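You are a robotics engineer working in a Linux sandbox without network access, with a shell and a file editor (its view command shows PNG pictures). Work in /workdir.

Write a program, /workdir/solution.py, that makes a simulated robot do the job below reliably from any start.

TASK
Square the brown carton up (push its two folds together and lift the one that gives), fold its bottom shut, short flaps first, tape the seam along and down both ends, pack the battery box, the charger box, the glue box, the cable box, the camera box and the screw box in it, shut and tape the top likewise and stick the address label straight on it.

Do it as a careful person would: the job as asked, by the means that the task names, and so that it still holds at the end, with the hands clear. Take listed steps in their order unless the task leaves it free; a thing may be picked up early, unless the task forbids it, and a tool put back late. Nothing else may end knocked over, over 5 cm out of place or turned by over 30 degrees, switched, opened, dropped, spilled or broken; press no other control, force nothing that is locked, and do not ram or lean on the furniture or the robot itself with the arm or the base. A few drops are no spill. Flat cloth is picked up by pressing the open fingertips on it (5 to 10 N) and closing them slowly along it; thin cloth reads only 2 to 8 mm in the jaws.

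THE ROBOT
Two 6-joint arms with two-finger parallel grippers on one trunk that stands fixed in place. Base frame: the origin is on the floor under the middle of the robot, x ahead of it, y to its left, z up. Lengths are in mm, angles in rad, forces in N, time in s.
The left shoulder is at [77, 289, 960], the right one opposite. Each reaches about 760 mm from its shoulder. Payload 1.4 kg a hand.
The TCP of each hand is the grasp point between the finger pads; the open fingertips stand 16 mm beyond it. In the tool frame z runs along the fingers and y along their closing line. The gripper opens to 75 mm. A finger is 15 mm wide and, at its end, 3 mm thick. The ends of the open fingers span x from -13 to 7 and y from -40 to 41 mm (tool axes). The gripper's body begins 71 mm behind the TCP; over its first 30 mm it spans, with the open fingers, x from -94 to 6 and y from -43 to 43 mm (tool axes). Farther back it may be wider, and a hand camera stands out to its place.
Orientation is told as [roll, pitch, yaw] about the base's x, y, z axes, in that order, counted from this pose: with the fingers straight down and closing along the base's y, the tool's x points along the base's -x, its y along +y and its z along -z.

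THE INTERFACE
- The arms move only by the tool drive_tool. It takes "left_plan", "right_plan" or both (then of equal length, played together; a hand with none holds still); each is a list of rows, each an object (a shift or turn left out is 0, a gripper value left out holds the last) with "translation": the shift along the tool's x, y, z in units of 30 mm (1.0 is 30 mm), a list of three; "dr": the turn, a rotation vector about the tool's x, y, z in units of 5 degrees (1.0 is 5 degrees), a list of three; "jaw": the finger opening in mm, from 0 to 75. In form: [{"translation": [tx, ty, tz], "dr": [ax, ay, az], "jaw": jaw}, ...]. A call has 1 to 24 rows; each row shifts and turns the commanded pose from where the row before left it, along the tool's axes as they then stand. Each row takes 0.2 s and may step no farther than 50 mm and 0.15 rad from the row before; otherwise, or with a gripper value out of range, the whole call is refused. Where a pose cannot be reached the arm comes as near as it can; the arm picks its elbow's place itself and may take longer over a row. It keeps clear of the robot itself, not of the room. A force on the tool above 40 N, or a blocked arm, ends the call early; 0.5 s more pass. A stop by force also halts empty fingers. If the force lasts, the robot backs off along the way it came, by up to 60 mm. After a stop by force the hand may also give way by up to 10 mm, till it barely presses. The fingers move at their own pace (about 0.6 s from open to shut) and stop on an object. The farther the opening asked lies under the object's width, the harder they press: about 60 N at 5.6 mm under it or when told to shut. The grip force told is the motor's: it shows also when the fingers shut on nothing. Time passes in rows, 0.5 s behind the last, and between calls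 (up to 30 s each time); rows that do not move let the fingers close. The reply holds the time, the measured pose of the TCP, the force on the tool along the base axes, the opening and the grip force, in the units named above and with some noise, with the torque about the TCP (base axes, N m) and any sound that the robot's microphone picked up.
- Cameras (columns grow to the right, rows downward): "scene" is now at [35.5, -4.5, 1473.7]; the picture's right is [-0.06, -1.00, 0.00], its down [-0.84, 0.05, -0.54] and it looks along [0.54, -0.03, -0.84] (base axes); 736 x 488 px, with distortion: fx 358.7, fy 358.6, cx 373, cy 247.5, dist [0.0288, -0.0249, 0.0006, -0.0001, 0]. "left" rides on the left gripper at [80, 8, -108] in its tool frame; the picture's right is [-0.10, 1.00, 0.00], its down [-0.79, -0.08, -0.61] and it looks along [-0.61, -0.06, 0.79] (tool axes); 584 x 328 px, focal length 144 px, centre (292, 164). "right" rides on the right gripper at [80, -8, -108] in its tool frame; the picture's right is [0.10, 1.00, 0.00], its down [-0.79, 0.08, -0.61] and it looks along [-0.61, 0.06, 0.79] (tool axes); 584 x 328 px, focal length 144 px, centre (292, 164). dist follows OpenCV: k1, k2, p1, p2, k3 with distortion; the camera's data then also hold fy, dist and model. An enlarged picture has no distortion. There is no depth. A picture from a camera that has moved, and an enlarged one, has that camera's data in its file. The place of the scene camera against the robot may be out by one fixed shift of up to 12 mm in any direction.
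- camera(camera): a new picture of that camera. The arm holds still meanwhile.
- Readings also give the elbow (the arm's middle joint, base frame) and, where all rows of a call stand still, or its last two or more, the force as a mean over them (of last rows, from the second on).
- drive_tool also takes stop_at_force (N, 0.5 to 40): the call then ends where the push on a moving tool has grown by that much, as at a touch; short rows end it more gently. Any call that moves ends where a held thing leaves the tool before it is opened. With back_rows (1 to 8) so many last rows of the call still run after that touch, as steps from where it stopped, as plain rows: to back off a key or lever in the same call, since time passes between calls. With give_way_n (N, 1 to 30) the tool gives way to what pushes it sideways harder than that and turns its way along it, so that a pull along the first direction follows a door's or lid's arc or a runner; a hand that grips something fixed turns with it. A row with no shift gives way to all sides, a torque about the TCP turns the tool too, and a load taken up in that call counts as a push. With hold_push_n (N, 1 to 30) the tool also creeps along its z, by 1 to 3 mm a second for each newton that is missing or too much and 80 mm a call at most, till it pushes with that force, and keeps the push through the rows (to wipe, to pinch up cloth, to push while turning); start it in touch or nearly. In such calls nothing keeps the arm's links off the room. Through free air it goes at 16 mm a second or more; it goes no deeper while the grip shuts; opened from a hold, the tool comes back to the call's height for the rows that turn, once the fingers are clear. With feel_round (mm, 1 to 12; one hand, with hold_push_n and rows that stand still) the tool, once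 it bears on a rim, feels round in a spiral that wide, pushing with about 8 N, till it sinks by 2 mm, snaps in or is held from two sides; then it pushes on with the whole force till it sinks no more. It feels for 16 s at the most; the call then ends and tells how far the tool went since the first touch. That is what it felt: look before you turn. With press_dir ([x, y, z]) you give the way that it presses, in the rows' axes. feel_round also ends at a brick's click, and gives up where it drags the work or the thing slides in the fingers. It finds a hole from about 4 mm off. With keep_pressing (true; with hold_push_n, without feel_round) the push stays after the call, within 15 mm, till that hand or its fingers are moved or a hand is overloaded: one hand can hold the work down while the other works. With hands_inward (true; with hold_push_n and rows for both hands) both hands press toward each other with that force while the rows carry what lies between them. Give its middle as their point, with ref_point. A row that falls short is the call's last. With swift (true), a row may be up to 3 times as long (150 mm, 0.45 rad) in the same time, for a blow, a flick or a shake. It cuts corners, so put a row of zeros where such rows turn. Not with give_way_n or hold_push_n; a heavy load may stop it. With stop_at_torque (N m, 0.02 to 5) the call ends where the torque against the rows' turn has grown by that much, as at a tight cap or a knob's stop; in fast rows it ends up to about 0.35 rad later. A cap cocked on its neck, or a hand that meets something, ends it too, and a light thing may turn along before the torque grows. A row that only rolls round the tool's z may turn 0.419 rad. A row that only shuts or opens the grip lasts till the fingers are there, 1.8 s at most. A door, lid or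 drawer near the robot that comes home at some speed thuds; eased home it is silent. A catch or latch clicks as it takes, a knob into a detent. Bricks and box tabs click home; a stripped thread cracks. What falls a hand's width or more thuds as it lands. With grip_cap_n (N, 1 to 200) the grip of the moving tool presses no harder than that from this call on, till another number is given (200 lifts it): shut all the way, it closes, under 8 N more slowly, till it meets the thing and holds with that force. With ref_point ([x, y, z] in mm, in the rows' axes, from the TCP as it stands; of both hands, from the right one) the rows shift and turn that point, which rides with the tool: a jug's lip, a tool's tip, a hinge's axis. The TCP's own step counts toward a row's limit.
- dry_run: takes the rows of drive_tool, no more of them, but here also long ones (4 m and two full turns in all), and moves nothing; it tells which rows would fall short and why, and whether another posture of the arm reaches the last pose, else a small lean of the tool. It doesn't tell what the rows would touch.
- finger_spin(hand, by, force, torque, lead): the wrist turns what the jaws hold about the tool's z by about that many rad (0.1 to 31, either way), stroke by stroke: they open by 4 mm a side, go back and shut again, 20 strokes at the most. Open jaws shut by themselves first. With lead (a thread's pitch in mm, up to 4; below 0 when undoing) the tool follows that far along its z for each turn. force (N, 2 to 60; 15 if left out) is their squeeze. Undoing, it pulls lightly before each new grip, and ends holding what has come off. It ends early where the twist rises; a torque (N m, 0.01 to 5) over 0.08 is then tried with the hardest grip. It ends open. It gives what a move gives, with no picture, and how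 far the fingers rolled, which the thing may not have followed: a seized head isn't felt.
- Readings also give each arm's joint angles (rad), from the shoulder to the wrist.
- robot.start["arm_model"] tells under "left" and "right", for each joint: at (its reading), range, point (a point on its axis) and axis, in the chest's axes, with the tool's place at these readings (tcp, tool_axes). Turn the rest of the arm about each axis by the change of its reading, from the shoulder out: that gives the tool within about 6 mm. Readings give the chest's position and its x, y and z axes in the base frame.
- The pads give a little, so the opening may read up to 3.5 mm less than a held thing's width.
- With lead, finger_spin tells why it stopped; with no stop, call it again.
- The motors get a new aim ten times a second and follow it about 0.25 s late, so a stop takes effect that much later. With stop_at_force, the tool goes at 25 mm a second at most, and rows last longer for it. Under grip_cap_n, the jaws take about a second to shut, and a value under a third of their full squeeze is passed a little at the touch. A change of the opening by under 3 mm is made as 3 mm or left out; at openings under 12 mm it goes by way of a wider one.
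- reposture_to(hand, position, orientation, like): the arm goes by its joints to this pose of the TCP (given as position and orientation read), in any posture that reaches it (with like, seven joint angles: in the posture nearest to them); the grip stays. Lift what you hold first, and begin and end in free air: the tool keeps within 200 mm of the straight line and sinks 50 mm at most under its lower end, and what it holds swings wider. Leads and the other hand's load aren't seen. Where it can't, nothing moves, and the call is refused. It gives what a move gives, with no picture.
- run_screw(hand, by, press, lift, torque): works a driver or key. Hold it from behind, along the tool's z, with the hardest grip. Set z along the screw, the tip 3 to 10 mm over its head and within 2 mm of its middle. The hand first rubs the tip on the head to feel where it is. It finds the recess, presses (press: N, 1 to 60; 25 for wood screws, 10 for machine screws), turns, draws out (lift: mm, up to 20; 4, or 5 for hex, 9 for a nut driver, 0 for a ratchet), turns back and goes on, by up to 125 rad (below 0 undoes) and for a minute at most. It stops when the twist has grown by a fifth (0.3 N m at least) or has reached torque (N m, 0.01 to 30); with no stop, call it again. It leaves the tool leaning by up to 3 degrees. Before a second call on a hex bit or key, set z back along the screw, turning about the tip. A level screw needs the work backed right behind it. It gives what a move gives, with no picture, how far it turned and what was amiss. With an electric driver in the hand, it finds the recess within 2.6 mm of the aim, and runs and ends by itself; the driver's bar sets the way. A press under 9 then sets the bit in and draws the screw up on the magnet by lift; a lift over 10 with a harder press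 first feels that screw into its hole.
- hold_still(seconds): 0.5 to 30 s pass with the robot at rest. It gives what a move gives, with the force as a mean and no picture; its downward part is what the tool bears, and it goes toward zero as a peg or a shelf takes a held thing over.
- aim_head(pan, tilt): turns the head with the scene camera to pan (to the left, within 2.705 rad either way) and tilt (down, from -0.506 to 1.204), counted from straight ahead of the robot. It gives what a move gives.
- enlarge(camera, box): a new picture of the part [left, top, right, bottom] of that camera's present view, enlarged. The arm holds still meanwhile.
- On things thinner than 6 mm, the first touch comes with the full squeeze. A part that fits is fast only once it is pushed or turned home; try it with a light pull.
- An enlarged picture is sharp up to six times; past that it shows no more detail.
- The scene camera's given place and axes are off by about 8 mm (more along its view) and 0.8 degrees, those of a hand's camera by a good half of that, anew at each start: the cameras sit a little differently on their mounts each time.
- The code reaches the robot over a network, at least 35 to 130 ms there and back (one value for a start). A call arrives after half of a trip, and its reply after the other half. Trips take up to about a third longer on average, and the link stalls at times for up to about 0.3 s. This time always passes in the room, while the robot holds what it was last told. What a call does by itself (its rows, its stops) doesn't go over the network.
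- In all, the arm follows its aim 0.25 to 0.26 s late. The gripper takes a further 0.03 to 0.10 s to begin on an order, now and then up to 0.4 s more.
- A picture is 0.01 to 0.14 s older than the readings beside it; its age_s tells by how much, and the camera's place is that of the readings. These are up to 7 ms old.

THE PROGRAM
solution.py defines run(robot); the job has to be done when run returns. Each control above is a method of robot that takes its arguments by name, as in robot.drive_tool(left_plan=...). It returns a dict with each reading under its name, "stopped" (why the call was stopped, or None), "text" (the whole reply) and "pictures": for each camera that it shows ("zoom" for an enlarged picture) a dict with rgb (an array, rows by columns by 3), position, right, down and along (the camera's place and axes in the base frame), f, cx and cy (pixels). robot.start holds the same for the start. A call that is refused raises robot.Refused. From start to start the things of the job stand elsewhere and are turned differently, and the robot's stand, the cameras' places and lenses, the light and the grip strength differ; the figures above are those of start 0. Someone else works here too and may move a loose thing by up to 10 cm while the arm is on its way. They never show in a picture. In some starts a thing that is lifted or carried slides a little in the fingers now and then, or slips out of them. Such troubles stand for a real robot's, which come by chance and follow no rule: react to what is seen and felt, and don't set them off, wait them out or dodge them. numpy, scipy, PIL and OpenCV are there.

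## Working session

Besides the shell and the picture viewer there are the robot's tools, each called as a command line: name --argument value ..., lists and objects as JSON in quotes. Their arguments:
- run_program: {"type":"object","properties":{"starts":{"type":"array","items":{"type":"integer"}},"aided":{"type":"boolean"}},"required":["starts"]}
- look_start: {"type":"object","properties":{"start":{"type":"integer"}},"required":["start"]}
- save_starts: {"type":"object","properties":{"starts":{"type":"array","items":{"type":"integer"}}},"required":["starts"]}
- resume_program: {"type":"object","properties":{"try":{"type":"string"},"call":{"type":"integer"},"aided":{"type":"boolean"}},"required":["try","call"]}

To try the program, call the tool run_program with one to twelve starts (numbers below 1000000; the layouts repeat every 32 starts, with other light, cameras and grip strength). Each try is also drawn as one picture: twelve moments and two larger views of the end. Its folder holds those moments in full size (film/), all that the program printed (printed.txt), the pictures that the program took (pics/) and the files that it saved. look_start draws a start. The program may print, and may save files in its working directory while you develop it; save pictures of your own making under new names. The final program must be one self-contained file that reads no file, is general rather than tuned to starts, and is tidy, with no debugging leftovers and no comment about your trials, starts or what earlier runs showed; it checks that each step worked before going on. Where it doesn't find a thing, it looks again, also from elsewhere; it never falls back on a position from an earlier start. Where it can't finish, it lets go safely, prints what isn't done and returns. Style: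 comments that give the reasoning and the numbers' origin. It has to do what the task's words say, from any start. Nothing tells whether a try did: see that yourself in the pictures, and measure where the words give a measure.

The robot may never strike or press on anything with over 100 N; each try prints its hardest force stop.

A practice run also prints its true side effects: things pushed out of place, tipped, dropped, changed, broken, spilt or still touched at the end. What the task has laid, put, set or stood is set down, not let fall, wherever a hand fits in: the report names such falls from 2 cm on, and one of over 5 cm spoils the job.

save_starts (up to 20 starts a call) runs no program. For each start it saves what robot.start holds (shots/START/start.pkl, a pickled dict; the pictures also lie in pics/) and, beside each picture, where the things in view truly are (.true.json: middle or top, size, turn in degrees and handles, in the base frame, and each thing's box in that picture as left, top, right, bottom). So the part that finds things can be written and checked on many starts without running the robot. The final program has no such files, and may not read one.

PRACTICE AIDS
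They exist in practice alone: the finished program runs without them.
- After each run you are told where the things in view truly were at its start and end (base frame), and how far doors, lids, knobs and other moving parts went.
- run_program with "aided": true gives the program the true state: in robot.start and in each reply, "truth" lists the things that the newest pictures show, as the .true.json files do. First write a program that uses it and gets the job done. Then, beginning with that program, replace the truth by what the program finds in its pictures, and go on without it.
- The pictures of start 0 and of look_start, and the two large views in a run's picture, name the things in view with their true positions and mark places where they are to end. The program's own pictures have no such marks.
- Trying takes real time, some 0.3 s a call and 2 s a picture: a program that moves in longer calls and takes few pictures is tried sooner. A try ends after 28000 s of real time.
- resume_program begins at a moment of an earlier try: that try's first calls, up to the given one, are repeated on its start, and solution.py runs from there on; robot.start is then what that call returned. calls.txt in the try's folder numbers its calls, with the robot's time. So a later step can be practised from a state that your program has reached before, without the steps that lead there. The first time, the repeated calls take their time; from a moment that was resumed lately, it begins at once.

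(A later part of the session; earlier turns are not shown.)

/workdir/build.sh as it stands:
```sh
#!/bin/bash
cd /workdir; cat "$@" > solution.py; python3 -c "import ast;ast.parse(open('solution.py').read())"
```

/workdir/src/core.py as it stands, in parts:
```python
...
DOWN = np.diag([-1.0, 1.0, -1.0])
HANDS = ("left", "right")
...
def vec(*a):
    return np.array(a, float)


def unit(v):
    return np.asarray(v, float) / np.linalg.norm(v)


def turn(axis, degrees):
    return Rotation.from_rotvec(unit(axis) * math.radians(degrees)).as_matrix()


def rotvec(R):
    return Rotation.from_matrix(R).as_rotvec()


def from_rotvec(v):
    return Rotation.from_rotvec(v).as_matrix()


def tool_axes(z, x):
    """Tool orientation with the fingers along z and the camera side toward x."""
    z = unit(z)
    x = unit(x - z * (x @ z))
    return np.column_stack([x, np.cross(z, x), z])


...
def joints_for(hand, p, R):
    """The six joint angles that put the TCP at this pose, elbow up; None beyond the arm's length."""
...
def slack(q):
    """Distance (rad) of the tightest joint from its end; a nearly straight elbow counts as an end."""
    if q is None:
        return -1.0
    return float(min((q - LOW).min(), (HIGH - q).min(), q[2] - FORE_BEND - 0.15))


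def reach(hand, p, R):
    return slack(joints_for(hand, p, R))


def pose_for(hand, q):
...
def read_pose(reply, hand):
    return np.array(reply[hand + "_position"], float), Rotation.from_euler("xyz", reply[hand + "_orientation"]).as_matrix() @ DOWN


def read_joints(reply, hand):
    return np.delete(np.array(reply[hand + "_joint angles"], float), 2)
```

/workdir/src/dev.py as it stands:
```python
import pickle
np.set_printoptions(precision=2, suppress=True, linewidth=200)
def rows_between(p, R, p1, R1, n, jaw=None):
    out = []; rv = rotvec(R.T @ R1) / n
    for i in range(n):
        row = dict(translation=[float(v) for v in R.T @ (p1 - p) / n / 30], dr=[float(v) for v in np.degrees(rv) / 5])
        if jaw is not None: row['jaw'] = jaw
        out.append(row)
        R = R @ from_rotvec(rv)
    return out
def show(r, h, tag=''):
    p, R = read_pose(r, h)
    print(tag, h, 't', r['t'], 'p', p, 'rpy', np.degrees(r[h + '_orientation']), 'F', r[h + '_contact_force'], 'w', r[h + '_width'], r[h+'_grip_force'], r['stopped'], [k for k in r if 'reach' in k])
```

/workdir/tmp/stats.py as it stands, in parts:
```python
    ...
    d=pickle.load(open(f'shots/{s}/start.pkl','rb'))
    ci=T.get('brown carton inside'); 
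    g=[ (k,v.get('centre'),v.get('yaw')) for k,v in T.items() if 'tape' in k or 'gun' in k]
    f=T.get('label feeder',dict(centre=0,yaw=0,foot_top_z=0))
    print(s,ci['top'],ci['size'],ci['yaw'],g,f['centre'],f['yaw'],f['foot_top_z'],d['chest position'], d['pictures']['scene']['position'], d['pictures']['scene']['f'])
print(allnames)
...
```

```bash
cd /workdir; cut -c1-200 runs/005_start12/printed.txt
```

```text
err [-3.6 -3.   1.4] [0.17 0.92 0.23]
 left t 3.0 p [296.4 497.  951.4] rpy [0.17 0.92 0.23] F [-4.7, -4.6, -1.7] w 75.1 0.1 None []
err [1.6 1.5 2.1] [ 0.51 -0.86 -0.28]
 right t 5.6 p [ 451.6 -198.5  902.1] rpy [ 0.52 -0.86 -0.29] F [-2.8, -0.3, -0.5] w 75.1 0.1 None []
err [-0.4  0.2  0.7] [ 0.12 -0.17  0.29]
 right t 8.2 p [ 449.6 -199.8  900.7] rpy [ 0.11 -0.17  0.29] F [-2.2, -0.6, -0.2] w 75.1 0.0 None []
err [-0.3  0.   0.4] [ 0.12 -0.17  0.29]
 right t 10.8 p [ 449.7 -200.   900.4] rpy [ 0.11 -0.17  0.29] F [-0.2, 0.2, 1.5] w 75.1 0.1 None []
up1 right t 11.6 p [ 448.9 -200.   900.8] rpy [0.   0.   0.11] F [-5.0, -0.5, -1.1] w 75.1 0.2 None []
up1 right t 12.4 p [ 448.7 -200.   901. ] rpy [0.   0.11 0.11] F [-2.0, -0.4, -0.6] w 75.1 0.0 None []
up1 right t 13.2 p [ 447.5 -200.3  901.2] rpy [0.   0.4  0.11] F [-4.3, -0.8, -1.9] w 75.1 0.0 None []
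up1 right t 14.0 p [ 447.8 -200.2  901.2] rpy [0.   0.29 0.11] F [-5.0, -0.5, -0.9] w 75.1 0.1 None []
up1 right t 14.8 p [ 447.8 -200.4  903.6] rpy [0.   0.29 0.11] F [-3.9, 0.0, -1.2] w 75.1 0.1 None []
up1 right t 15.7 p [ 447.8 -200.3  904.1] rpy [0.   0.4  0.11] F [-6.4, -2.6, -1.4] w 75.1 0.1 None []
up1 right t 16.4 p [ 448.1 -200.3  904.5] rpy [0.   0.4  0.11] F [-4.9, -1.6, -1.2] w 75.1 0.0 None []
up1 right t 17.2 p [ 448.3 -200.5  905.5] rpy [0.   0.29 0.06] F [-3.3, -0.6, -1.0] w 75.1 0.0 None []
up1 right t 18.0 p [ 448.  -200.   907.7] rpy [-0.11  0.4   0.17] F [-5.1, -1.2, -0.7] w 75.1 0.1 None []
up1 right t 18.8 p [ 448.9 -200.1  909.3] rpy [0.   0.29 0.23] F [-4.4, -1.5, -1.4] w 75.1 0.0 None []
down1 right t 19.6 p [ 449.2 -200.1  909.3] rpy [0.   0.23 0.23] F [-2.6, 0.0, -0.8] w 75.1 0.0 None []
down1 right t 20.4 p [ 449.3 -200.3  909. ] rpy [0.   0.23 0.11] F [-4.7, -1.2, -0.2] w 75.1 0.1 None []
down1 right t 21.2 p [ 449.3 -200.1  908.9] rpy [0.   0.23 0.23] F [-2.9, 0.0, 0.6] w 75.1 0.1 None []
down1 right t 22.0 p [ 449.2 -200.1  909. ] rpy [0.   0.23 0.23] F [-0.2, -0.3, 0.8] w 75.1 0.0 None []
down1 right t 22.8 p [ 449.2 -200.1  908.8] rpy [0.   0.23 0.11] F [-0.5, -0.2, 1.0] w 75.1 0.1 None []
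down1 right t 23.6 p [ 448.9 -200.2  908.5] rpy [0.   0.29 0.11] F [0.1, 0.7, 0.9] w 75.1 0.1 None []
down1 right t 24.4 p [ 448.2 -200.4  907.6] rpy [-0.11  0.4   0.11] F [-0.3, 0.1, 1.3] w 75.1 0.0 None []
down1 right t 25.2 p [ 448.1 -200.3  907.1] rpy [-0.11  0.52  0.17] F [0.0, 0.2, 1.1] w 75.1 0.0 None []
down1 right t 26.0 p [ 447.3 -200.7  905.3] rpy [-0.11  0.52  0.11] F [2.7, 1.0, 2.0] w 75.1 0.1 None []
down1 right t 26.8 p [ 446.9 -200.8  903.5] rpy [-0.11  0.69  0.11] F [0.8, -0.8, 1.3] w 75.1 0.1 None []
y1 right t 27.6 p [ 446.8 -200.5  903.4] rpy [-0.17  0.69  0.23] F [-0.5, -0.2, 1.2] w 75.1 0.1 None []
y1 right t 28.4 p [ 446.8 -200.   903.4] rpy [-0.17  0.69  0.23] F [-0.9, -1.2, 0.9] w 75.1 0.0 None []
y1 right t 29.2 p [ 446.8 -199.6  903.4] rpy [-0.23  0.69  0.29] F [-0.8, -0.3, 0.8] w 75.1 0.0 None []
y1 right t 30.0 p [ 446.5 -198.9  903.3] rpy [-0.23  0.8   0.29] F [-3.2, -0.7, -0.3] w 75.1 0.0 None []
y1 right t 30.8 p [ 446.3 -197.9  903.3] rpy [-0.23  0.8   0.29] F [-2.4, -0.4, 0.7] w 75.1 0.0 None []
y1 right t 31.7 p [ 446.  -197.8  901.1] rpy [-0.17  1.09  0.29] F [-2.2, -1.0, -0.3] w 75.1 0.0 None []
err [-74.5 125.3  26.5] [-0.29  0.12 -0.4 ]
 right t 33.5 p [ 525.5 -324.7  876.5] rpy [-0.29  0.11 -0.4 ] F [3.0, 0.2, 1.8] w 75.1 0.0 None ['right hand out of reach, approached as far as the arm can']
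err [-74.7 119.9  19.4] [-0.29  0.34 -0.11]
 right t 34.3 p [ 525.3 -330.1  869.4] rpy [-0.29  0.34 -0.11] F [3.6, -0.7, -0.9] w 75.1 0.1 None ['right hand out of reach, approached as far as the arm can']
err [-70.3 113.4  22.9] [-0.4  -0.92 -0.29]
 right t 35.1 p [ 529.7 -336.6  872.9] rpy [-0.4  -0.92 -0.29] F [0.8, -0.6, 1.5] w 75.1 0.0 None ['right hand out of reach, approached as far as the arm can']
err [-1.8 -0.5 -3.8] [-0.29  1.2  -0.11]
 right t 37.7 p [ 248.2 -350.5  796.2] rpy [-0.29  1.2  -0.11] F [3.0, -0.1, -1.3] w 75.1 0.0 None []
err [-0.2 -3.2 -0.1] [ 0.   -0.11  0.17]
 right t 40.3 p [ 249.8 -353.2  799.9] rpy [ 0.   -0.11  0.17] F [0.5, 0.3, -1.2] w 75.1 0.1 None []
err [ 0.4 -1.7  0.3] [-0.11 -0.23  0.4 ]
 right t 42.9 p [ 250.4 -351.7  800.3] rpy [-0.11 -0.23  0.4 ] F [2.3, -1.6, -1.5] w 75.1 0.1 None []
touch right t 45.5 p [ 252.5 -352.   758.3] rpy [ 0.   -0.8   0.06] F [0.3, 0.7, 1.6] w 0.0 31.3 None ['right hand out of reach, approached as far as the arm can']
t: 45.5
left_position: [298.2, 498.7, 952.2]
left_orientation: [0.005, 0.01, 0.005]
left_contact_force: [-1.7, -0.8, 0.0]
left_moment: [0.03, 0.05, 0.02]
left_width: 75.1
left_grip_force: 0.1
left_joint angles: [-0.609, 0.288, 0.0, 1.607, 1.251, 1.58, -0.604]
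left_elbow: [137.9, 354.0, 1212.9]
right_position: [252.5, -352.0, 758.3]
right_orientation: [0.0, -0.014, 0.001]
right_contact_force: [0.3, 0.7, 1.6]
right_moment: [0.01, 0.02, 0.02]
right_width: 0.0
right_grip_force: 31.3
right_joint angles: [-0.216, 0.316, 0.0, 2.492, 0.319, 1.567, -0.218]
right_elbow: [160.0, -321.9, 1210.9]
right hand out of reach, approached as far as the arm can: row 9 (row 9: the arm would meet the robot's body; short by 6.0 mm and 0.0 rad)
right joints allow a turn about the tool's z of: [2.094, -1.92]
chest position: [-0.2, 0.0, 959.9]
chest axes: [[1.0, 0.0, 0.0], [0.0, 1.0, 0.0], [0.0, 0.0, 1.0]]
head pan, tilt: [-0.016, 1.058]
still right t 46.5 p [ 252.4 -352.   758.3] rpy [ 0.   -0.8   0.06] F [1.3, 0.0, 1.6] w 0.0 31.5 None []
still right t 47.5 p [ 252.4 -351.8  758.2] rpy [ 0.   -0.8   0.06] F [0.9, -0.3, 2.3] w 0.0 31.3 None []
still right t 48.5 p [ 252.3 -351.8  758.2] rpy [ 0.   -0.8   0.06] F [0.4, 0.1, 0.9] w 0.0 31.5 None []
press 3 right t 49.3 p [ 252.3 -351.8  758.1] rpy [ 0.   -0.8   0.06] F [0.0, -0.4, 1.4] w 0.0 30.8 None []
press 3 right t 50.1 p [ 252.2 -351.8  758.1] rpy [ 0.   -0.8   0.06] F [-0.6, 0.5, 1.2] w 0.0 31.0 None ['right hand out of reach, approached as far as the arm can']
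press 3 right t 50.9 p [ 252.2 -351.8  758.1] rpy [ 0.   -0.8   0.06] F [0.5, -0.8, 1.7] w 0.0 31.3 None []
press 3 right t 51.7 p [ 252.1 -351.7  758.1] rpy [ 0.   -0.69  0.11] F [0.1, 0.5, 2.1] w 0.0 31.3 None []
press 3 right t 52.5 p [ 252.1 -351.7  758. ] rpy [ 0.   -0.69  0.11] F [1.3, 0.4, 0.9] w 0.0 31.5 None ['right hand out of reach, approached as far as the arm can']
press 3 right t 53.3 p [ 252.  -351.7  758. ] rpy [ 0.   -0.69  0.11] F [-0.6, -0.6, 1.3] w 0.0 31.3 None []
still right t 54.3 p [ 252.  -351.5  757.8] rpy [ 0.   -0.69  0.11] F [-0.1, -0.1, 1.4] w 0.0 31.2 None []
still right t 55.3 p [ 252.  -351.5  757.8] rpy [ 0.   -0.69  0.11] F [0.3, -0.4, 1.5] w 0.0 31.1 None []
still right t 56.3 p [ 251.9 -351.4  757.7] rpy [ 0.   -0.69  0.11] F [-1.0, 0.0, 0.8] w 0.0 31.1 None []
still right t 57.3 p [ 251.9 -351.4  757.7] rpy [ 0.   -0.69  0.11] F [0.5, -0.4, 1.7] w 0.0 31.5 None []
lift 3 right t 58.1 p [ 251.7 -351.1  757.9] rpy [ 0.   -0.69  0.11] F [1.6, -1.1, -0.5] w 0.0 31.3 None []
lift 3 right t 58.9 p [ 250.7 -351.   758.5] rpy [ 0.11 -0.52  0.11] F [0.5, -0.2, -1.6] w 0.0 31.3 None []
lift 3 right t 59.6 p [ 250.3 -350.9  761.9] rpy [ 0.   -0.52  0.11] F [1.2, -0.9, -2.0] w 0.0 32.0 None []
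lift 3 right t 60.5 p [ 248.5 -350.6  764.4] rpy [ 0.11 -0.17  0.11] F [1.3, -1.0, -2.4] w 0.0 31.0 None []
lift 3 right t 61.2 p [ 248.  -350.5  767.3] rpy [ 0.11 -0.17  0.11] F [0.5, -0.7, -1.8] w 0.0 31.2 None []
lift 3 right t 62.1 p [ 247.3 -350.5  770. ] rpy [0.06 0.   0.06] F [-1.4, 0.5, -0.9] w 0.0 31.5 None []
lift 3 right t 62.8 p [ 247.  -350.   772.4] rpy [0.06 0.   0.17] F [-1.0, -0.2, -1.3] w 0.0 30.9 None []
lift 3 right t 63.6 p [ 246.  -349.7  775. ] rpy [0.17 0.11 0.06] F [0.0, -0.3, -3.7] w 0.0 30.9 None []
lift 3 right t 64.4 p [ 246.7 -349.9  777.7] rpy [0.06 0.   0.06] F [-0.3, 0.0, -2.5] w 0.0 31.6 None []
lift 3 right t 65.2 p [ 246.7 -350.1  780.5] rpy [0.06 0.   0.06] F [0.0, 1.0, -2.8] w 0.0 31.1 None []
{'stopped': None, 'text': 'right hand would fall short: row 1 (row 1: joint 4 at its end (1 is at the shoulder); short by 350.0 mm and 0.0 rad; no clear posture reaches the last pose from here)', 'rig
['Refused', 'start']
```

```bash
cd /workdir
cat > src/bot.py <<'E'


class Failed(Exception):
    """A step could not be done; the text says which."""


def blend(a, b, t):
    return a[0] + (b[0] - a[0]) * t, a[1] @ from_rotvec(rotvec(a[1].T @ b[1]) * t)


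class Arms:
    """Both arms, driven through absolute poses (position, orientation matrix) in the base frame."""

    def __init__(self, robot):
        self.robot = robot
        self.reply = robot.start
        self.aim = {h: read_pose(robot.start, h) for h in HANDS}

    def pose(self, hand):
        return read_pose(self.reply, hand)

    def force(self, hand):
        return np.array(self.reply[hand + "_contact_force"], float)

    def width(self, hand):
        return float(self.reply[hand + "_width"])

    def play(self, paths, jaw=None, **options):
        """Play one pose per row for each hand in paths; False if the robot cut the move short."""
        count = len(next(iter(paths.values())))
        for first in range(0, count, 24):
            plans = {}
            for hand, path in paths.items():
                p, R = self.aim[hand]
                rows = []
                for p1, R1 in path[first:first + 24]:
                    rows.append({"translation": (R.T @ (p1 - p) / 30).tolist(),
                                 "dr": (np.degrees(rotvec(R.T @ R1)) / 5).tolist()})
                    p, R = p1, R1
                if jaw and hand in jaw:
                    rows[0]["jaw"] = float(jaw[hand])
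                plans[hand + "_plan"] = rows
                self.aim[hand] = (p, R)
            self.reply = self.robot.drive_tool(**plans, **options)
            short = [k for k in self.reply if "out of reach" in k]
            if self.reply["stopped"] or short:
                self.why = self.reply["stopped"] or self.reply[short[0]]
                print("   cut short:", self.why)
                for hand in paths:
                    self.aim[hand] = self.pose(hand)
                return False
        return True

    def follow(self, ways, step=30.0, swing=7.0, **options):
        """Go straight from pose to pose, at most step mm and swing degrees a row; hands keep in step."""
        paths = {h: [] for h in ways}
        last = {h: self.aim[h] for h in ways}
        for i in range(len(next(iter(ways.values())))):
            n = max(max(np.linalg.norm(w[i][0] - last[h][0]) / step,
                        np.degrees(np.linalg.norm(rotvec(last[h][1].T @ w[i][1]))) / swing) for h, w in ways.items())
            n = max(1, math.ceil(n - 1e-6))
            for h, w in ways.items():
                paths[h] += [blend(last[h], w[i], (k + 1) / n) for k in range(n)]
                last[h] = w[i]
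        return self.play(paths, **options)

    def line(self, hand, p, R=None, jaw=None, **options):
        R = self.aim[hand][1] if R is None else R
        return self.follow({hand: [(np.array(p, float), R)]}, jaw=None if jaw is None else {hand: jaw}, **options)

    def shift(self, hand, by, **options):
        return self.line(hand, self.aim[hand][0] + by, **options)

    def swing_to(self, goals, jaw=None, **options):
        """Free move with the joints turning evenly, so that no joint meets its end on the way."""
        ways = {}
        for hand, goal in goals.items():
            q0, q1 = joints_for(hand, *self.aim[hand]), joints_for(hand, *goal)
            if q0 is None:
                q0 = read_joints(self.reply, hand)
            if slack(q1) < 0:
                raise Failed(f"the {hand} hand cannot reach {np.round(goal[0])} {q1}")
            ways[hand] = (q0, q1)
        n = 1
        while True:
            paths = {h: [pose_for(h, a + (b - a) * k / n) for k in range(n + 1)] for h, (a, b) in ways.items()}
            if all(np.linalg.norm(u[0] - v[0]) < 40 and np.linalg.norm(rotvec(u[1].T @ v[1])) < 0.135
                   for path in paths.values() for u, v in zip(path, path[1:])):
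                break
            n += 1
        return self.follow({h: path[1:] for h, path in paths.items()}, step=45, swing=8.3, jaw=jaw, **options)

    def settle(self, hand, p, R, within=1.0, tries=3):
        """The soft joints rest short of their aim: move the aim on by what is missing."""
        for _ in range(tries):
            q, Q = self.pose(hand)
            if np.linalg.norm(p - q) < within and np.linalg.norm(rotvec(R @ Q.T)) < 0.012:
                return
            a, A = self.aim[hand]
            self.line(hand, a + (p - q), R @ Q.T @ A)

    def grip(self, hand, jaw, **options):
        self.play({hand: [self.aim[hand]]}, jaw={hand: jaw}, **options)
        return self.width(hand)
E
cat >> src/dev.py <<'E'
def project(c, P):
    d = np.asarray(P, float) - c['position']
    return np.stack([c['cx'] + c['f'] * (d @ c['right']) / (d @ c['along']), c['cy'] + c['f'] * (d @ c['down']) / (d @ c['along'])], -1)
def zoom_at(robot, cam, c, P, mm, name=None):
    H, W = c['rgb'].shape[:2]
    u, v = project(c, P)
    w = mm * c['f'] / ((np.asarray(P) - c['position']) @ c['along'])
    w = min(max(w, W / 12), W / 2); hh = w * H / W
    u = np.clip(u, w, W - w); v = np.clip(v, hh, H - hh)
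    z = robot.enlarge(camera=cam, box=[int(u - w), int(v - hh), int(u + w), int(v + hh)])
    return z['pictures']['zoom'], z
def truth(r, *names):
    return {t['name'].replace('brown carton ', ''): t for t in r.get('truth', []) if any(n in t['name'] for n in names)}
def show_truth(r, *names):
    for k, t in truth(r, *names).items():
        print('   T', k, {a: b for a, b in t.items() if a in ('centre', 'top', 'yaw', 'tilt', 'now', 'handles', 'pivot', 'axis', 'foot_top_z')})
E
cat > tmp/e2.py <<'E'
def run(robot):
    A=Arms(robot)
    A.swing_to({'left':(vec(300,500,950),DOWN),'right':(vec(330,-100,980),DOWN)})
    A.swing_to({'right':(vec(150,-700,980),turn(Z,-70)@DOWN)})
    robot.aim_head(pan=-0.8,tilt=0.9)
    r=robot.camera(camera='scene');c=r['pictures']['scene']
    show_truth(r,'gun')
    G=vec(405,-540,769)
    keep=[]
    z,_=zoom_at(robot,'scene',c,G,200);keep.append(z)
    g=turn(Z,29)
    head=G+g@vec(120,30,0)
    z,_=zoom_at(robot,'scene',c,head,60);keep.append(z)
    def view(camp,target,up,mm):
        # tool such that camera at camp and target ~25 deg off axis away from fingers
        best=None
        for az in range(0,360,15):
          for off in (10,20,30):
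            al=unit(target-camp)
            x=turn(al,az)@unit(np.cross(al,[0.1,0.2,1.]))
            R=tool_axes(al,x)@turn(Y,37.7-off)
            p=camp-R@vec(80,-8,-108)
            s=reach('right',p,R)
            low=min((p+R@v)[2] for v in [vec(0,40,16),vec(0,-40,16),vec(-94,43,-71),vec(-94,-43,-71),vec(100,0,-108)])
            if low>810 and (best is None or s>best[0]): best=(s,p,R)
        print(best and best[0])
        if not best or best[0]<0.03: return
        A.line('right',A.aim['right'][0]+vec(0,0,20))
        A.swing_to({'right':best[1:]})
        r=robot.camera(camera='right');c=r['pictures']['right']
        z,_=zoom_at(robot,'right',c,target,mm);keep.append(z)
    view(G+vec(0,0,270),G,0,200)
    view(head+vec(0,0,200),head,0,70)
    view(head+vec(-100,130,130),head,0,70)
    view(head+vec(-60,-160,140),head,0,70)
    view(G+vec(-150,150,150),G,0,200)
    pickle.dump(keep,open('gunpics.pkl','wb'))
E
./build.sh src/core.py src/bot.py src/dev.py tmp/e2.py
```

```text
(no output)
```

run_program --starts '[12]' --aided true

```text
start 12: the program crashed; ended at 3 s after 1 calls; force stops 0; side effects: none; picture: runs/006_start12/film.png
truly, at the start (base frame, mm): battery box middle [282.0, 36.0, 749.0], turned -70.0 degrees; brown carton inside top [398.0, -137.0, 828.0], turned -91.0 degrees; charger box middle [276.0, 149.0, 757.0], turned -127.0 degrees; glue box middle [397.0, 314.0, 753.0], turned -144.0 degrees; cable box middle [410.0, 71.0, 752.0], turned -25.0 degrees; camera box middle [247.0, -91.0, 751.0], turned 128.0 degrees; screw box middle [434.0, 192.0, 750.0], turned -148.0 degrees; address label middle [620.0, 85.0, 815.0], turned -100.0 degrees; brown carton left bottom flap middle [354.0, -101.0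, 749.0], turned to 0.0 degrees (shut 90.0, open 0.0); brown carton front bottom flap middle [349.0, -136.0, 742.0], turned to 0.0 degrees (shut 90.0, open 0.0); brown carton left wall middle [444.0, -102.0, 749.0], turned to 2.0 degrees (shut 90.0, open 0.0); brown carton back bottom flap middle [346.0, -306.0, 752.0], turned to 0.0 degrees (shut 90.0, open 0.0); brown carton left top flap middle [533.0, -104.0, 749.0], turned to 0.0 degrees (shut 90.0, open 0.0); brown carton back wall middle [440.0, -307.0, 752.0], turned to 178.0 degrees (shut 90.0, open 0.0); brown carton front top flap middle [537.0, -139.0, 742.0], turned to 0.0 degrees (shut 90.0, open 0.0); brown carton back top flap middle [534.0, -309.0, 752.0], turned to 0.0 degrees (shut 90.0, open 0.0)
truly, at the end (base frame, mm): battery box middle [282.0, 36.0, 749.0], turned -70.0 degrees; brown carton inside top [398.0, -137.0, 828.0], turned -91.0 degrees; charger box middle [276.0, 149.0, 757.0], turned -127.0 degrees; glue box middle [397.0, 314.0, 753.0], turned -144.0 degrees; cable box middle [410.0, 71.0, 752.0], turned -25.0 degrees; camera box middle [247.0, -91.0, 751.0], turned 128.0 degrees; screw box middle [434.0, 192.0, 750.0], turned -148.0 degrees; address label middle [620.0, 85.0, 815.0], turned -100.0 degrees; brown carton left bottom flap middle [354.0, -101.0, 749.0], turned to 0.0 degrees (shut 90.0, open 0.0); brown carton front bottom flap middle [349.0, -136.0, 742.0], turned to 0.0 degrees (shut 90.0, open 0.0); brown carton left wall middle [444.0, -102.0, 749.0], turned to 2.0 degrees (shut 90.0, open 0.0); brown carton left top flap middle [533.0, -104.0, 749.0], turned to 0.0 degrees (shut 90.0, open 0.0); brown carton back bottom flap middle [346.0, -306.0, 752.0],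 turned to 0.0 degrees (shut 90.0, open 0.0); brown carton front top flap middle [537.0, -139.0, 742.0], turned to 0.0 degrees (shut 90.0, open 0.0); brown carton back wall middle [440.0, -307.0, 752.0], turned to 178.0 degrees (shut 90.0, open 0.0); brown carton back top flap middle [534.0, -309.0, 752.0], turned to 0.0 degrees (shut 90.0, open 0.0)
truly, parts that move: brown carton left bottom flap turns from 90 (shut) to 0 (open) degrees: 0 at the start, 0 to 0 on the way, 0 at the end; brown carton front bottom flap turns from 90 (shut) to 0 (open) degrees: 0 at the start, 0 to 0 on the way, 0 at the end; brown carton left wall turns from 90 (shut) to 0 (open) degrees: 2 at the start, 2 to 2 on the way, 2 at the end; brown carton back bottom flap turns from 90 (shut) to 0 (open) degrees: 0 at the start, 0 to 0 on the way, 0 at the end; brown carton left top flap turns from 90 (shut) to 0 (open) degrees: 0 at the start, 0 to 0 on the way, 0 at the end; brown carton back wall turns from 90 (shut) to 0 (open) degrees: 178 at the start, 178 to 178 on the way, 178 at the end; brown carton front top flap turns from 90 (shut) to 0 (open) degrees: 0 at the start, 0 to 0 on the way, 0 at the end; brown carton back top flap turns from 90 (shut) to 0 (open) degrees: 0 at the start, 0 to 0 on the way, 0 at the end
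Traceback (most recent call last):
  File "solution.py", line 247, in run
    A.swing_to({'right':(vec(150,-700,980),turn(Z,-70)@DOWN)})
    ~~~~~~~~~~^^^^^^^^^^^^^^^^^^^^^^^^^^^^^^^^^^^^^^^^^^^^^^^^
  File "solution.py", line 192, in swing_to
    raise Failed(f"the {hand} hand cannot reach {np.round(goal[0])} {q1}")
<run_path>.Failed: the right hand cannot reach [ 150. -700.  980.] [-1.34  0.83  0.64  1.67  1.57 -0.12]
```

```bash
cd /workdir; cat > tmp/map.py <<'E'
import sys;sys.path.insert(0,'src')
from core import *
def m(name,R,hand='right'):
    print(name)
    print('   z\\x',' '.join('%4d'%x for x in range(150,801,50)))
    for z in range(1200,740,-50):
        print('%6d'%z,' '.join(('%4d'%(100*s) if (s:=reach(hand,vec(x,-300,z),R))>0 else '   .') for x in range(150,801,50)))
for t in (-30,0,30,60,90): m(f'tilt fwd {t}',turn(Y,-t)@DOWN)
E
python3 tmp/map.py
cat > tmp/mock.py <<'E'
import sys,pickle,runpy,json,numpy as np
from scipy.spatial.transform import Rotation as Rot
sys.path.insert(0,'/workdir/src')
import core
class Mock:
    class Refused(Exception): pass
    def __init__(s,n):
        s.start=pickle.load(open(f'/workdir/shots/{n%32}/start.pkl','rb'))
        T={}
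        for c in ['scene','left','right']:
            for t in json.load(open(f'/workdir/shots/{n%32}/pics/000_{c}.true.json'))['things']: T[t['name']]=t
        s.start['truth']=list(T.values())
        s.r=dict(s.start);s.n=0
        s.P={h:core.read_pose(s.start,h) for h in core.HANDS}
    def drive_tool(s,left_plan=None,right_plan=None,**k):
        s.n+=1;r=dict(s.r)
        for h,pl in (('left',left_plan),('right',right_plan)):
            if not pl: continue
            assert len(pl)<=24
            p,R=s.P[h];said=False
            for i,row in enumerate(pl):
                t=np.array(row.get('translation',[0,0,0]))*30;d=np.radians(np.array(row.get('dr',[0,0,0]))*5)
                assert np.linalg.norm(t)<=50 and np.linalg.norm(d)<=.15,(t,d)
                p=p+R@t;R=R@core.from_rotvec(d)
                if 'jaw' in row: r[h+'_width']=row['jaw']
                if core.reach(h,p,R)<0 and not said: print('!!! call',s.n,h,'row',i,'unreachable',p.round(),core.joints_for(h,p,R));said=True
            s.P[h]=(p,R)
            r[h+'_position']=list(p);r[h+'_orientation']=list(Rot.from_matrix(R@core.DOWN.T).as_euler('xyz'))
        s.r=r;return r
    def __getattr__(s,name):
        def f(**k):
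            s.n+=1
            r=dict(s.r);r['pictures']=dict(r['pictures']);r['pictures']['zoom']=r['pictures']['scene'];return r
        return f
if __name__=='__main__':
    import os;os.chdir('/workdir/tmp')
    runpy.run_path('/workdir/solution.py')['run'](Mock(int(sys.argv[1])))
E
sed -i "s/vec(150,-700,980),turn(Z,-70)@DOWN/vec(30,-620,940),turn(Z,-90)@DOWN/" tmp/e2.py; ./build.sh src/core.py src/bot.py src/dev.py tmp/e2.py; python3 tmp/mock.py 12
```

```text
tilt fwd -30
   z\x  150  200  250  300  350  400  450  500  550  600  650  700  750  800
  1200    .    .    .    .    .    .    .    .    .    .    .    .    .    .
  1150    .    .    .    .    .    .    .    .    .    .    .    .    .    .
  1100    .    .    .    .    .    .    .    .    .    .    .    .    .    .
  1050    .    .    .    .    .    .    .    .    .    .    .    .    .    .
  1000    .    .    .    .    .    .    .    .    .    .    .    .    .    .
   950    3    2    .    .    .    .    .    .    .    .    .    .    .    .
   900   25   22   16    6    .    .    .    .    .    .    .    .    .    .
   850   48   42   34   23    8    .    .    .    .    .    .    .    .    .
   800   59   62   50   38   22    1    .    .    .    .    .    .    .    .
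   750   59   80   66   51   34   12    .    .    .    .    .    .    .    .
tilt fwd 0
   z\x  150  200  250  300  350  400  450  500  550  600  650  700  750  800
  1200    .    .    .    .    .    .    .    .    .    .    .    .    .    .
  1150    .    .    .    .    .    .    .    .    .    .    .    .    .    .
  1100    .    .    .    .    .    .    .    .    .    .    .    .    .    .
  1050    .    .    .    .    .    .    .    .    .    .    .    .    .    .
  1000    .    8   13   13   11    3    .    .    .    .    .    .    .    .
   950   18   27   32   33   30   24   11    .    .    .    .    .    .    .
   900   39   49   53   53   50   42   31   10    .    .    .    .    .    .
   850   35   50   68   74   69   60   48   30    .    .    .    .    .    .
   800   21   39   58   79   87   77   64   46    .    .    .    .    .    .
   750   13   32   53   75   98   93   78   60    .    .    .    .    .    .
tilt fwd 30
   z\x  150  200  250  300  350  400  450  500  550  600  650  700  750  800
  1200    .    .    .    .    .    .    .    .    .    .    .    .    .    .
  1150    .    .    .    3    6    4    .    .    .    .    .    .    .    .
  1100    .    4   15   23   28   29   26   14    .    .    .    .    .    .
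  1050    5   20   32   41   47   50   49   42   27    .    .    .    .    .
  1000   17   34   49   60   67   70   69   64   54    1    .    .    .    .
   950   28   50   62   72   86   90   89   84   75   48    .    .    .    .
   900   29   35   43   54   69   87  108  103   94   70    .    .    .    .
   850   14   16   25   39   56   75   96  120  111   84   31    .    .    .
   800    .    .   10   27   46   67   89  113  125   92   45    .    .    .
   750    .    .    2   21   42   63   85  110  123   96   51    .    .    .
tilt fwd 60
   z\x  150  200  250  300  350  400  450  500  550  600  650  700  750  800
  1200    .   20   34   47   56   64   68   68   50    .    .    .    .    .
  1150    .   33   49   62   74   83   89   91   88   57    .    .    .    .
  1100    .   41   56   73   91  101  108  111  110   89   53    .    .    .
  1050    .   26   44   64   73   82   95  111  130  111   81   35    .    .
  1000    .   11   33   47   53   63   77   94  114  128  100   63    .    .
   950    .    .   22   26   34   46   62   80  101  124  114   80   24    .
   900    .    .    5    7   17   32   50   69   91  115  124   91   44    .
   850    .    .    .    .    4   22   42   63   85  107  120   97   53    .
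   800    .    .    .    .    .   19   39   61   78   91  106   99   56    .
   750    .    .    .    .    .    8   29   46   62   78   94   91   53    .
tilt fwd 90
   z\x  150  200  250  300  350  400  450  500  550  600  650  700  750  800
  1200    .    .   35   51   68   87   97  108  124  122   98   66    .    .
  1150    .    .   20   39   60   66   76   88  104  118  119   90   49    .
  1100    .    .    4   28   40   46   57   71   88   98  103  107   72    4
  1050    .    .    .   16   20   28   41   56   75   78   84   94   87   38
  1000    .    .    .    0    1   12   27   45   52   58   66   77   91   52
   950    .    .    .    .    .    0   15   21   29   38   49   62   77   59
   900    .    .    .    .    .    .    .    .    7   20   34   48   65   60
   850    .    .    .    .    .    .    .    .    .    4   20   37   55   55
   800    .    .    .    .    .    .    .    .    .    .   10   28   48   44
   750    .    .    .    .    .    .    .    .    .    .    3   22   44   21
0.4360426917507707
0.48333928165727924
1.1598365055714734
0.309691297615005
0.8642853122266634
```

run_program --starts '[12]' --aided true

```text
start 12: the program ran to its end; ended at 37 s after 27 calls; force stops 0; side effects: none; picture: runs/007_start12/film.png
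truly, at the start (base frame, mm): battery box middle [282.0, 36.0, 749.0], turned -70.0 degrees; brown carton inside top [398.0, -137.0, 828.0], turned -91.0 degrees; charger box middle [276.0, 149.0, 757.0], turned -127.0 degrees; glue box middle [397.0, 314.0, 753.0], turned -144.0 degrees; cable box middle [410.0, 71.0, 752.0], turned -25.0 degrees; camera box middle [247.0, -91.0, 751.0], turned 128.0 degrees; screw box middle [434.0, 192.0, 750.0], turned -148.0 degrees; address label middle [620.0, 85.0, 815.0], turned -100.0 degrees; brown carton left bottom flap middle [354.0, -101.0, 749.0], turned to 0.0 degrees (shut 90.0, open 0.0); brown carton front bottom flap middle [349.0, -136.0, 742.0], turned to 0.0 degrees (shut 90.0, open 0.0); brown carton left wall middle [444.0, -102.0, 749.0], turned to 2.0 degrees (shut 90.0, open 0.0); brown carton back bottom flap middle [346.0, -306.0, 752.0], turned to 0.0 degrees (shut 90.0, open 0.0); brown carton left top flap middle [533.0, -104.0, 749.0], turned to 0.0 degrees (shut 90.0, open 0.0); brown carton back wall middle [440.0, -307.0, 752.0], turned to 178.0 degrees (shut 90.0, open 0.0); brown carton front top flap middle [537.0, -139.0, 742.0], turned to 0.0 degrees (shut 90.0, open 0.0); brown carton back top flap middle [534.0, -309.0, 752.0], turned to 0.0 degrees (shut 90.0, open 0.0)
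truly, at the end (base frame, mm): battery box middle [282.0, 36.0, 749.0], turned -70.0 degrees; brown carton inside top [398.0, -137.0, 828.0], turned -91.0 degrees; charger box middle [276.0, 149.0, 757.0], turned -127.0 degrees; glue box middle [397.0, 314.0, 753.0], turned -144.0 degrees; cable box middle [410.0, 71.0, 752.0], turned -25.0 degrees; camera box middle [247.0, -91.0, 751.0], turned 128.0 degrees; screw box middle [434.0, 192.0, 750.0], turned -148.0 degrees; address label middle [620.0, 85.0, 815.0], turned -100.0 degrees; red tape gun middle [405.0, -540.0, 769.0], turned 29.0 degrees; brown carton back bottom flap middle [346.0, -306.0, 752.0], turned to 0.0 degrees (shut 90.0, open 0.0); brown carton back wall middle [440.0, -307.0, 752.0], turned to 178.0 degrees (shut 90.0, open 0.0); brown carton back top flap middle [534.0, -309.0, 752.0], turned to 0.0 degrees (shut 90.0, open 0.0); brown carton front bottom flap middle [349.0, -136.0, 742.0], turned to 0.0 degrees (shut 90.0, open 0.0); brown carton left bottom flap middle [354.0, -101.0, 749.0], turned to 0.0 degrees (shut 90.0, open 0.0); brown carton left wall middle [444.0, -102.0, 749.0], turned to 2.0 degrees (shut 90.0, open 0.0); brown carton front top flap middle [537.0, -139.0, 742.0], turned to 0.0 degrees (shut 90.0, open 0.0)
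truly, parts that move: brown carton left bottom flap turns from 90 (shut) to 0 (open) degrees: 0 at the start, 0 to 0 on the way, 0 at the end; brown carton front bottom flap turns from 90 (shut) to 0 (open) degrees: 0 at the start, 0 to 0 on the way, 0 at the end; brown carton left wall turns from 90 (shut) to 0 (open) degrees: 2 at the start, 2 to 2 on the way, 2 at the end; brown carton back bottom flap turns from 90 (shut) to 0 (open) degrees: 0 at the start, 0 to 0 on the way, 0 at the end; brown carton left top flap turns from 90 (shut) to 0 (open) degrees: 0 at the start, 0 to 0 on the way, 0 at the end; brown carton back wall turns from 90 (shut) to 0 (open) degrees: 178 at the start, 178 to 178 on the way, 178 at the end; brown carton front top flap turns from 90 (shut) to 0 (open) degrees: 0 at the start, 0 to 0 on the way, 0 at the end; brown carton back top flap turns from 90 (shut) to 0 (open) degrees: 0 at the start, 0 to 0 on the way, 0 at the end
   T red tape gun {'centre': [405.0, -540.0, 769.0], 'yaw': 29.0, 'tilt': 0, 'foot_top_z': [740.0, 798.0], 'handles': [[332.0, -601.0, 769.0]]}
0.4360426917507707
0.48333928165727924
1.1598365055714734
0.309691297615005
0.8642853122266634
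```

```bash
cd /workdir; ls runs/007_start12 runs/007_start12/pics/*.png; cat > tmp/tile.py <<'E'
#!/usr/bin/env python3
import sys,cv2,numpy as np,os
# tile.py cols width files...
cols=int(sys.argv[1]);w=int(sys.argv[2]);ims=[]
for f in sys.argv[3:]:
    im=cv2.imread(f);im=cv2.resize(im,(w,int(w*im.shape[0]/im.shape[1])),interpolation=cv2.INTER_AREA)
    cv2.putText(im,os.path.basename(f)[:-4],(4,16),0,0.55,(0,255,255),2);ims.append(im)
rows=[]
for i in range(0,len(ims),cols):
    r=ims[i:i+cols];H=max(a.shape[0] for a in r)
    row=np.zeros((H,w*cols,3),np.uint8)
    for j,a in enumerate(r): row[:a.shape[0],j*w:(j+1)*w]=a
    rows.append(row)
cv2.imwrite('/workdir/tmp/t.png',np.vstack(rows))
E
chmod +x tmp/tile.py; tmp/tile.py 2 736 runs/007_start12/pics/*zoom.png
```

```text
runs/007_start12/pics/000_left.png
runs/007_start12/pics/000_right.png
runs/007_start12/pics/000_scene.png
runs/007_start12/pics/005_scene.png
runs/007_start12/pics/006_zoom.png
runs/007_start12/pics/007_zoom.png
runs/007_start12/pics/010_right.png
runs/007_start12/pics/011_zoom.png
runs/007_start12/pics/016_right.png
runs/007_start12/pics/017_zoom.png
runs/007_start12/pics/021_right.png
runs/007_start12/pics/022_zoom.png
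runs/007_start12/pics/026_right.png
runs/007_start12/pics/027_zoom.png
runs/007_start12/pics/030_right.png
runs/007_start12/pics/031_zoom.png

runs/007_start12:
calls.txt
film
film.png
gunpics.pkl
pics
printed.txt
solution.py
```

View /workdir/tmp/t.png

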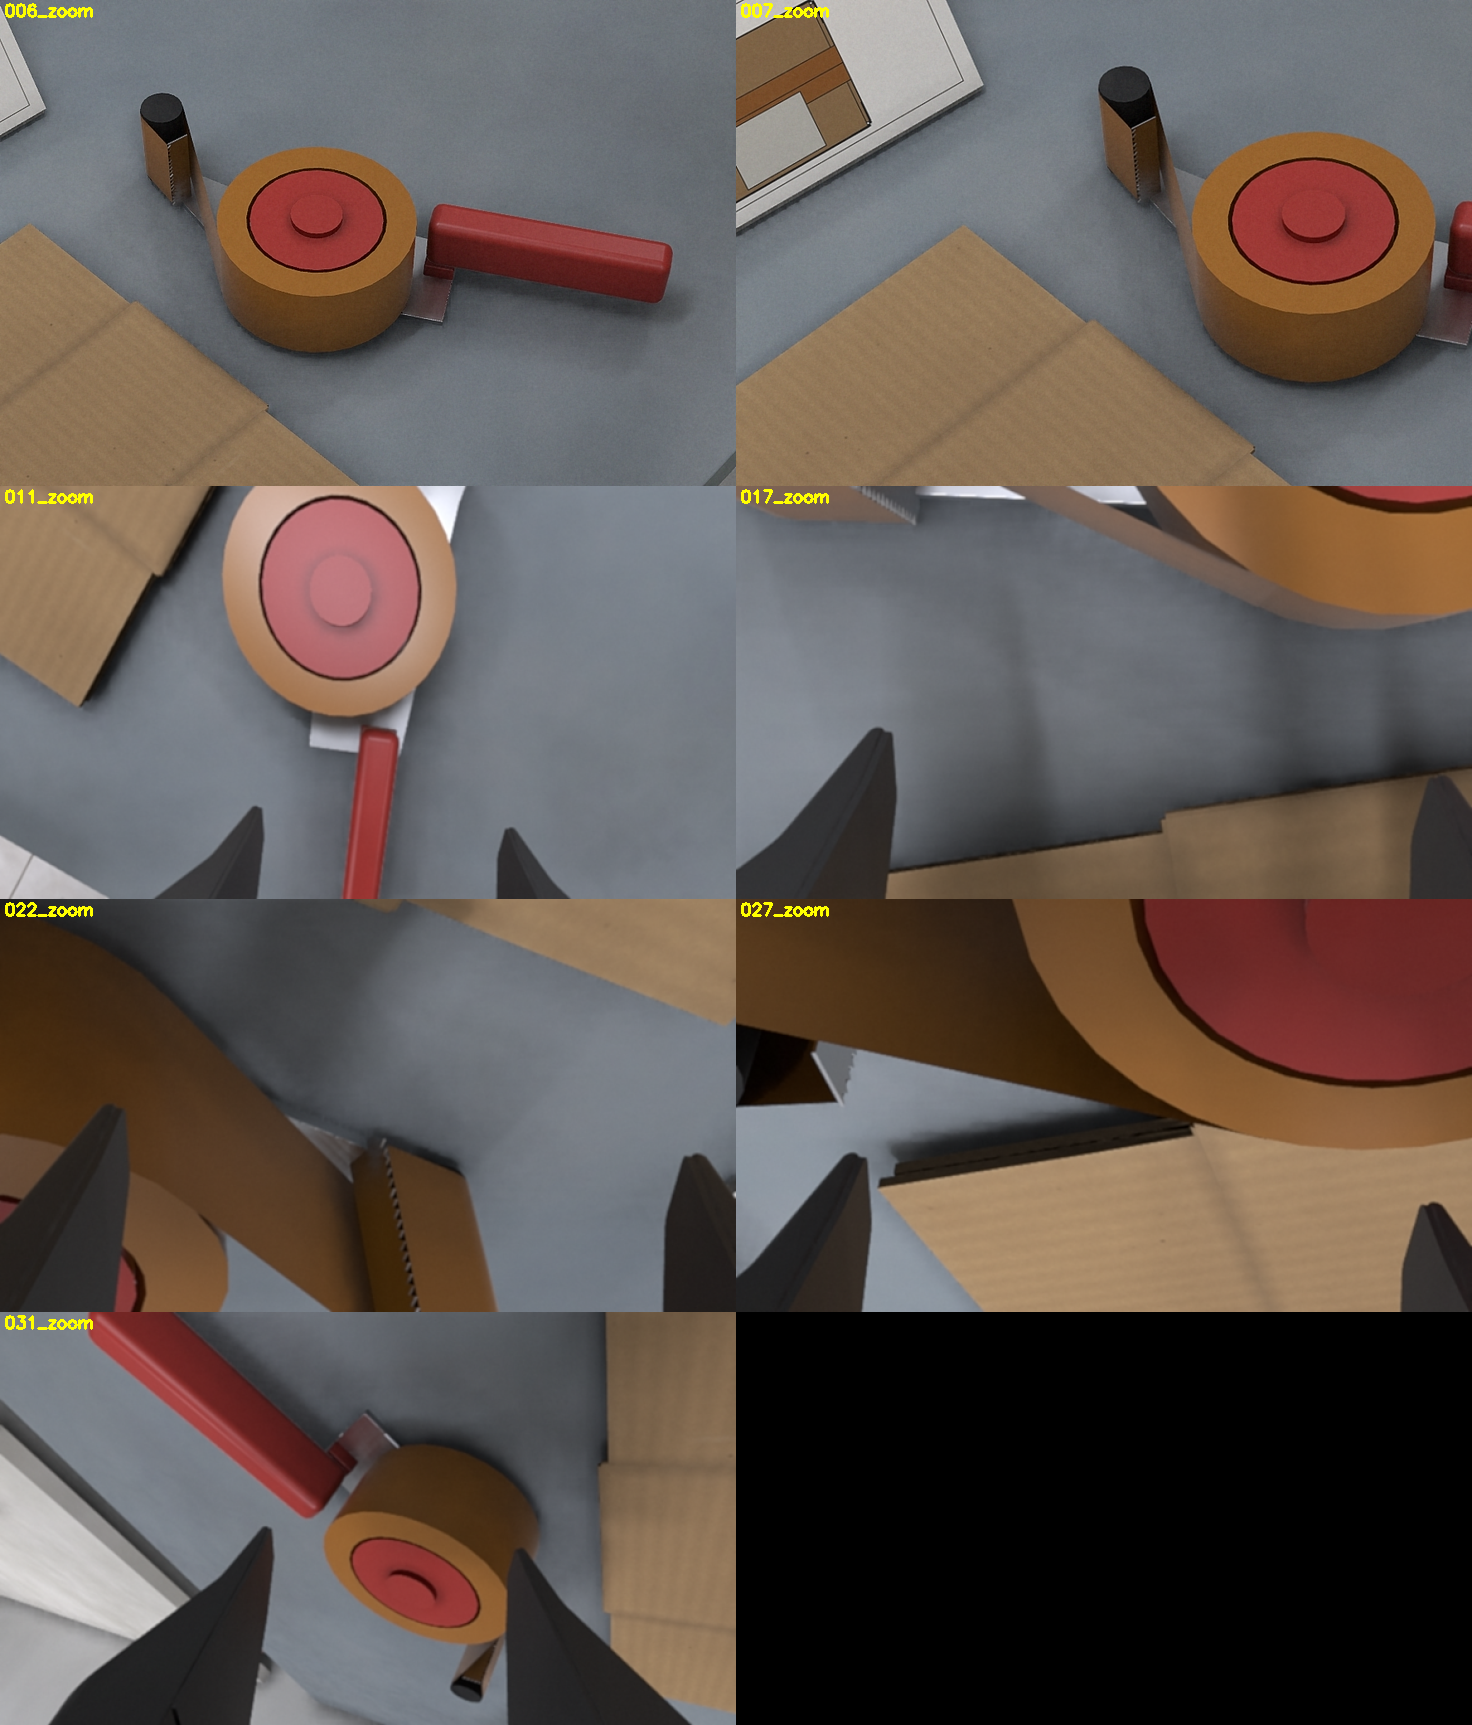

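```bash
cd /workdir; cat > tmp/rect.py <<'E'
import sys;sys.path.insert(0,'src')
exec(open('src/core.py').read());exec(open('src/dev.py').read())
K=pickle.load(open('runs/007_start12/gunpics.pkl','rb'))
G=vec(405,-540,0);g=turn(Z,29)
def rect(c,z,x0,x1,y0,y1,s):
    xs=np.arange(x0,x1,1/s);ys=np.arange(y1,y0,-1/s)
    P=G+np.stack([*np.meshgrid(xs,ys),np.full((len(ys),len(xs)),z)],-1)@g.T
    uv=project(c,P).astype(np.float32)
    im=cv2.remap(c['rgb'][:,:,::-1].copy(),uv[...,0]-.5,uv[...,1]-.5,cv2.INTER_CUBIC)
    for x in range(x0,x1,20):
        cv2.line(im,(int((x-x0)*s),0),(int((x-x0)*s),10),(0,255,255));cv2.putText(im,str(x),(int((x-x0)*s),24),0,.4,(0,255,255))
        for y in range(y0,y1,20): cv2.circle(im,(int((x-x0)*s),int((y1-y)*s)),1,(0,255,255),-1)
    for y in range(y0,y1,20): cv2.putText(im,str(y),(0,int((y1-y)*s)),0,.4,(0,255,255))
    return im
a=rect(K[0],794,-180,200,-100,100,3);b=rect(K[0],742,-180,200,-100,100,3)
cv2.imwrite('tmp/t.png',np.vstack([a,b]))
E
python3 tmp/rect.py
```

```text
(no output)
```

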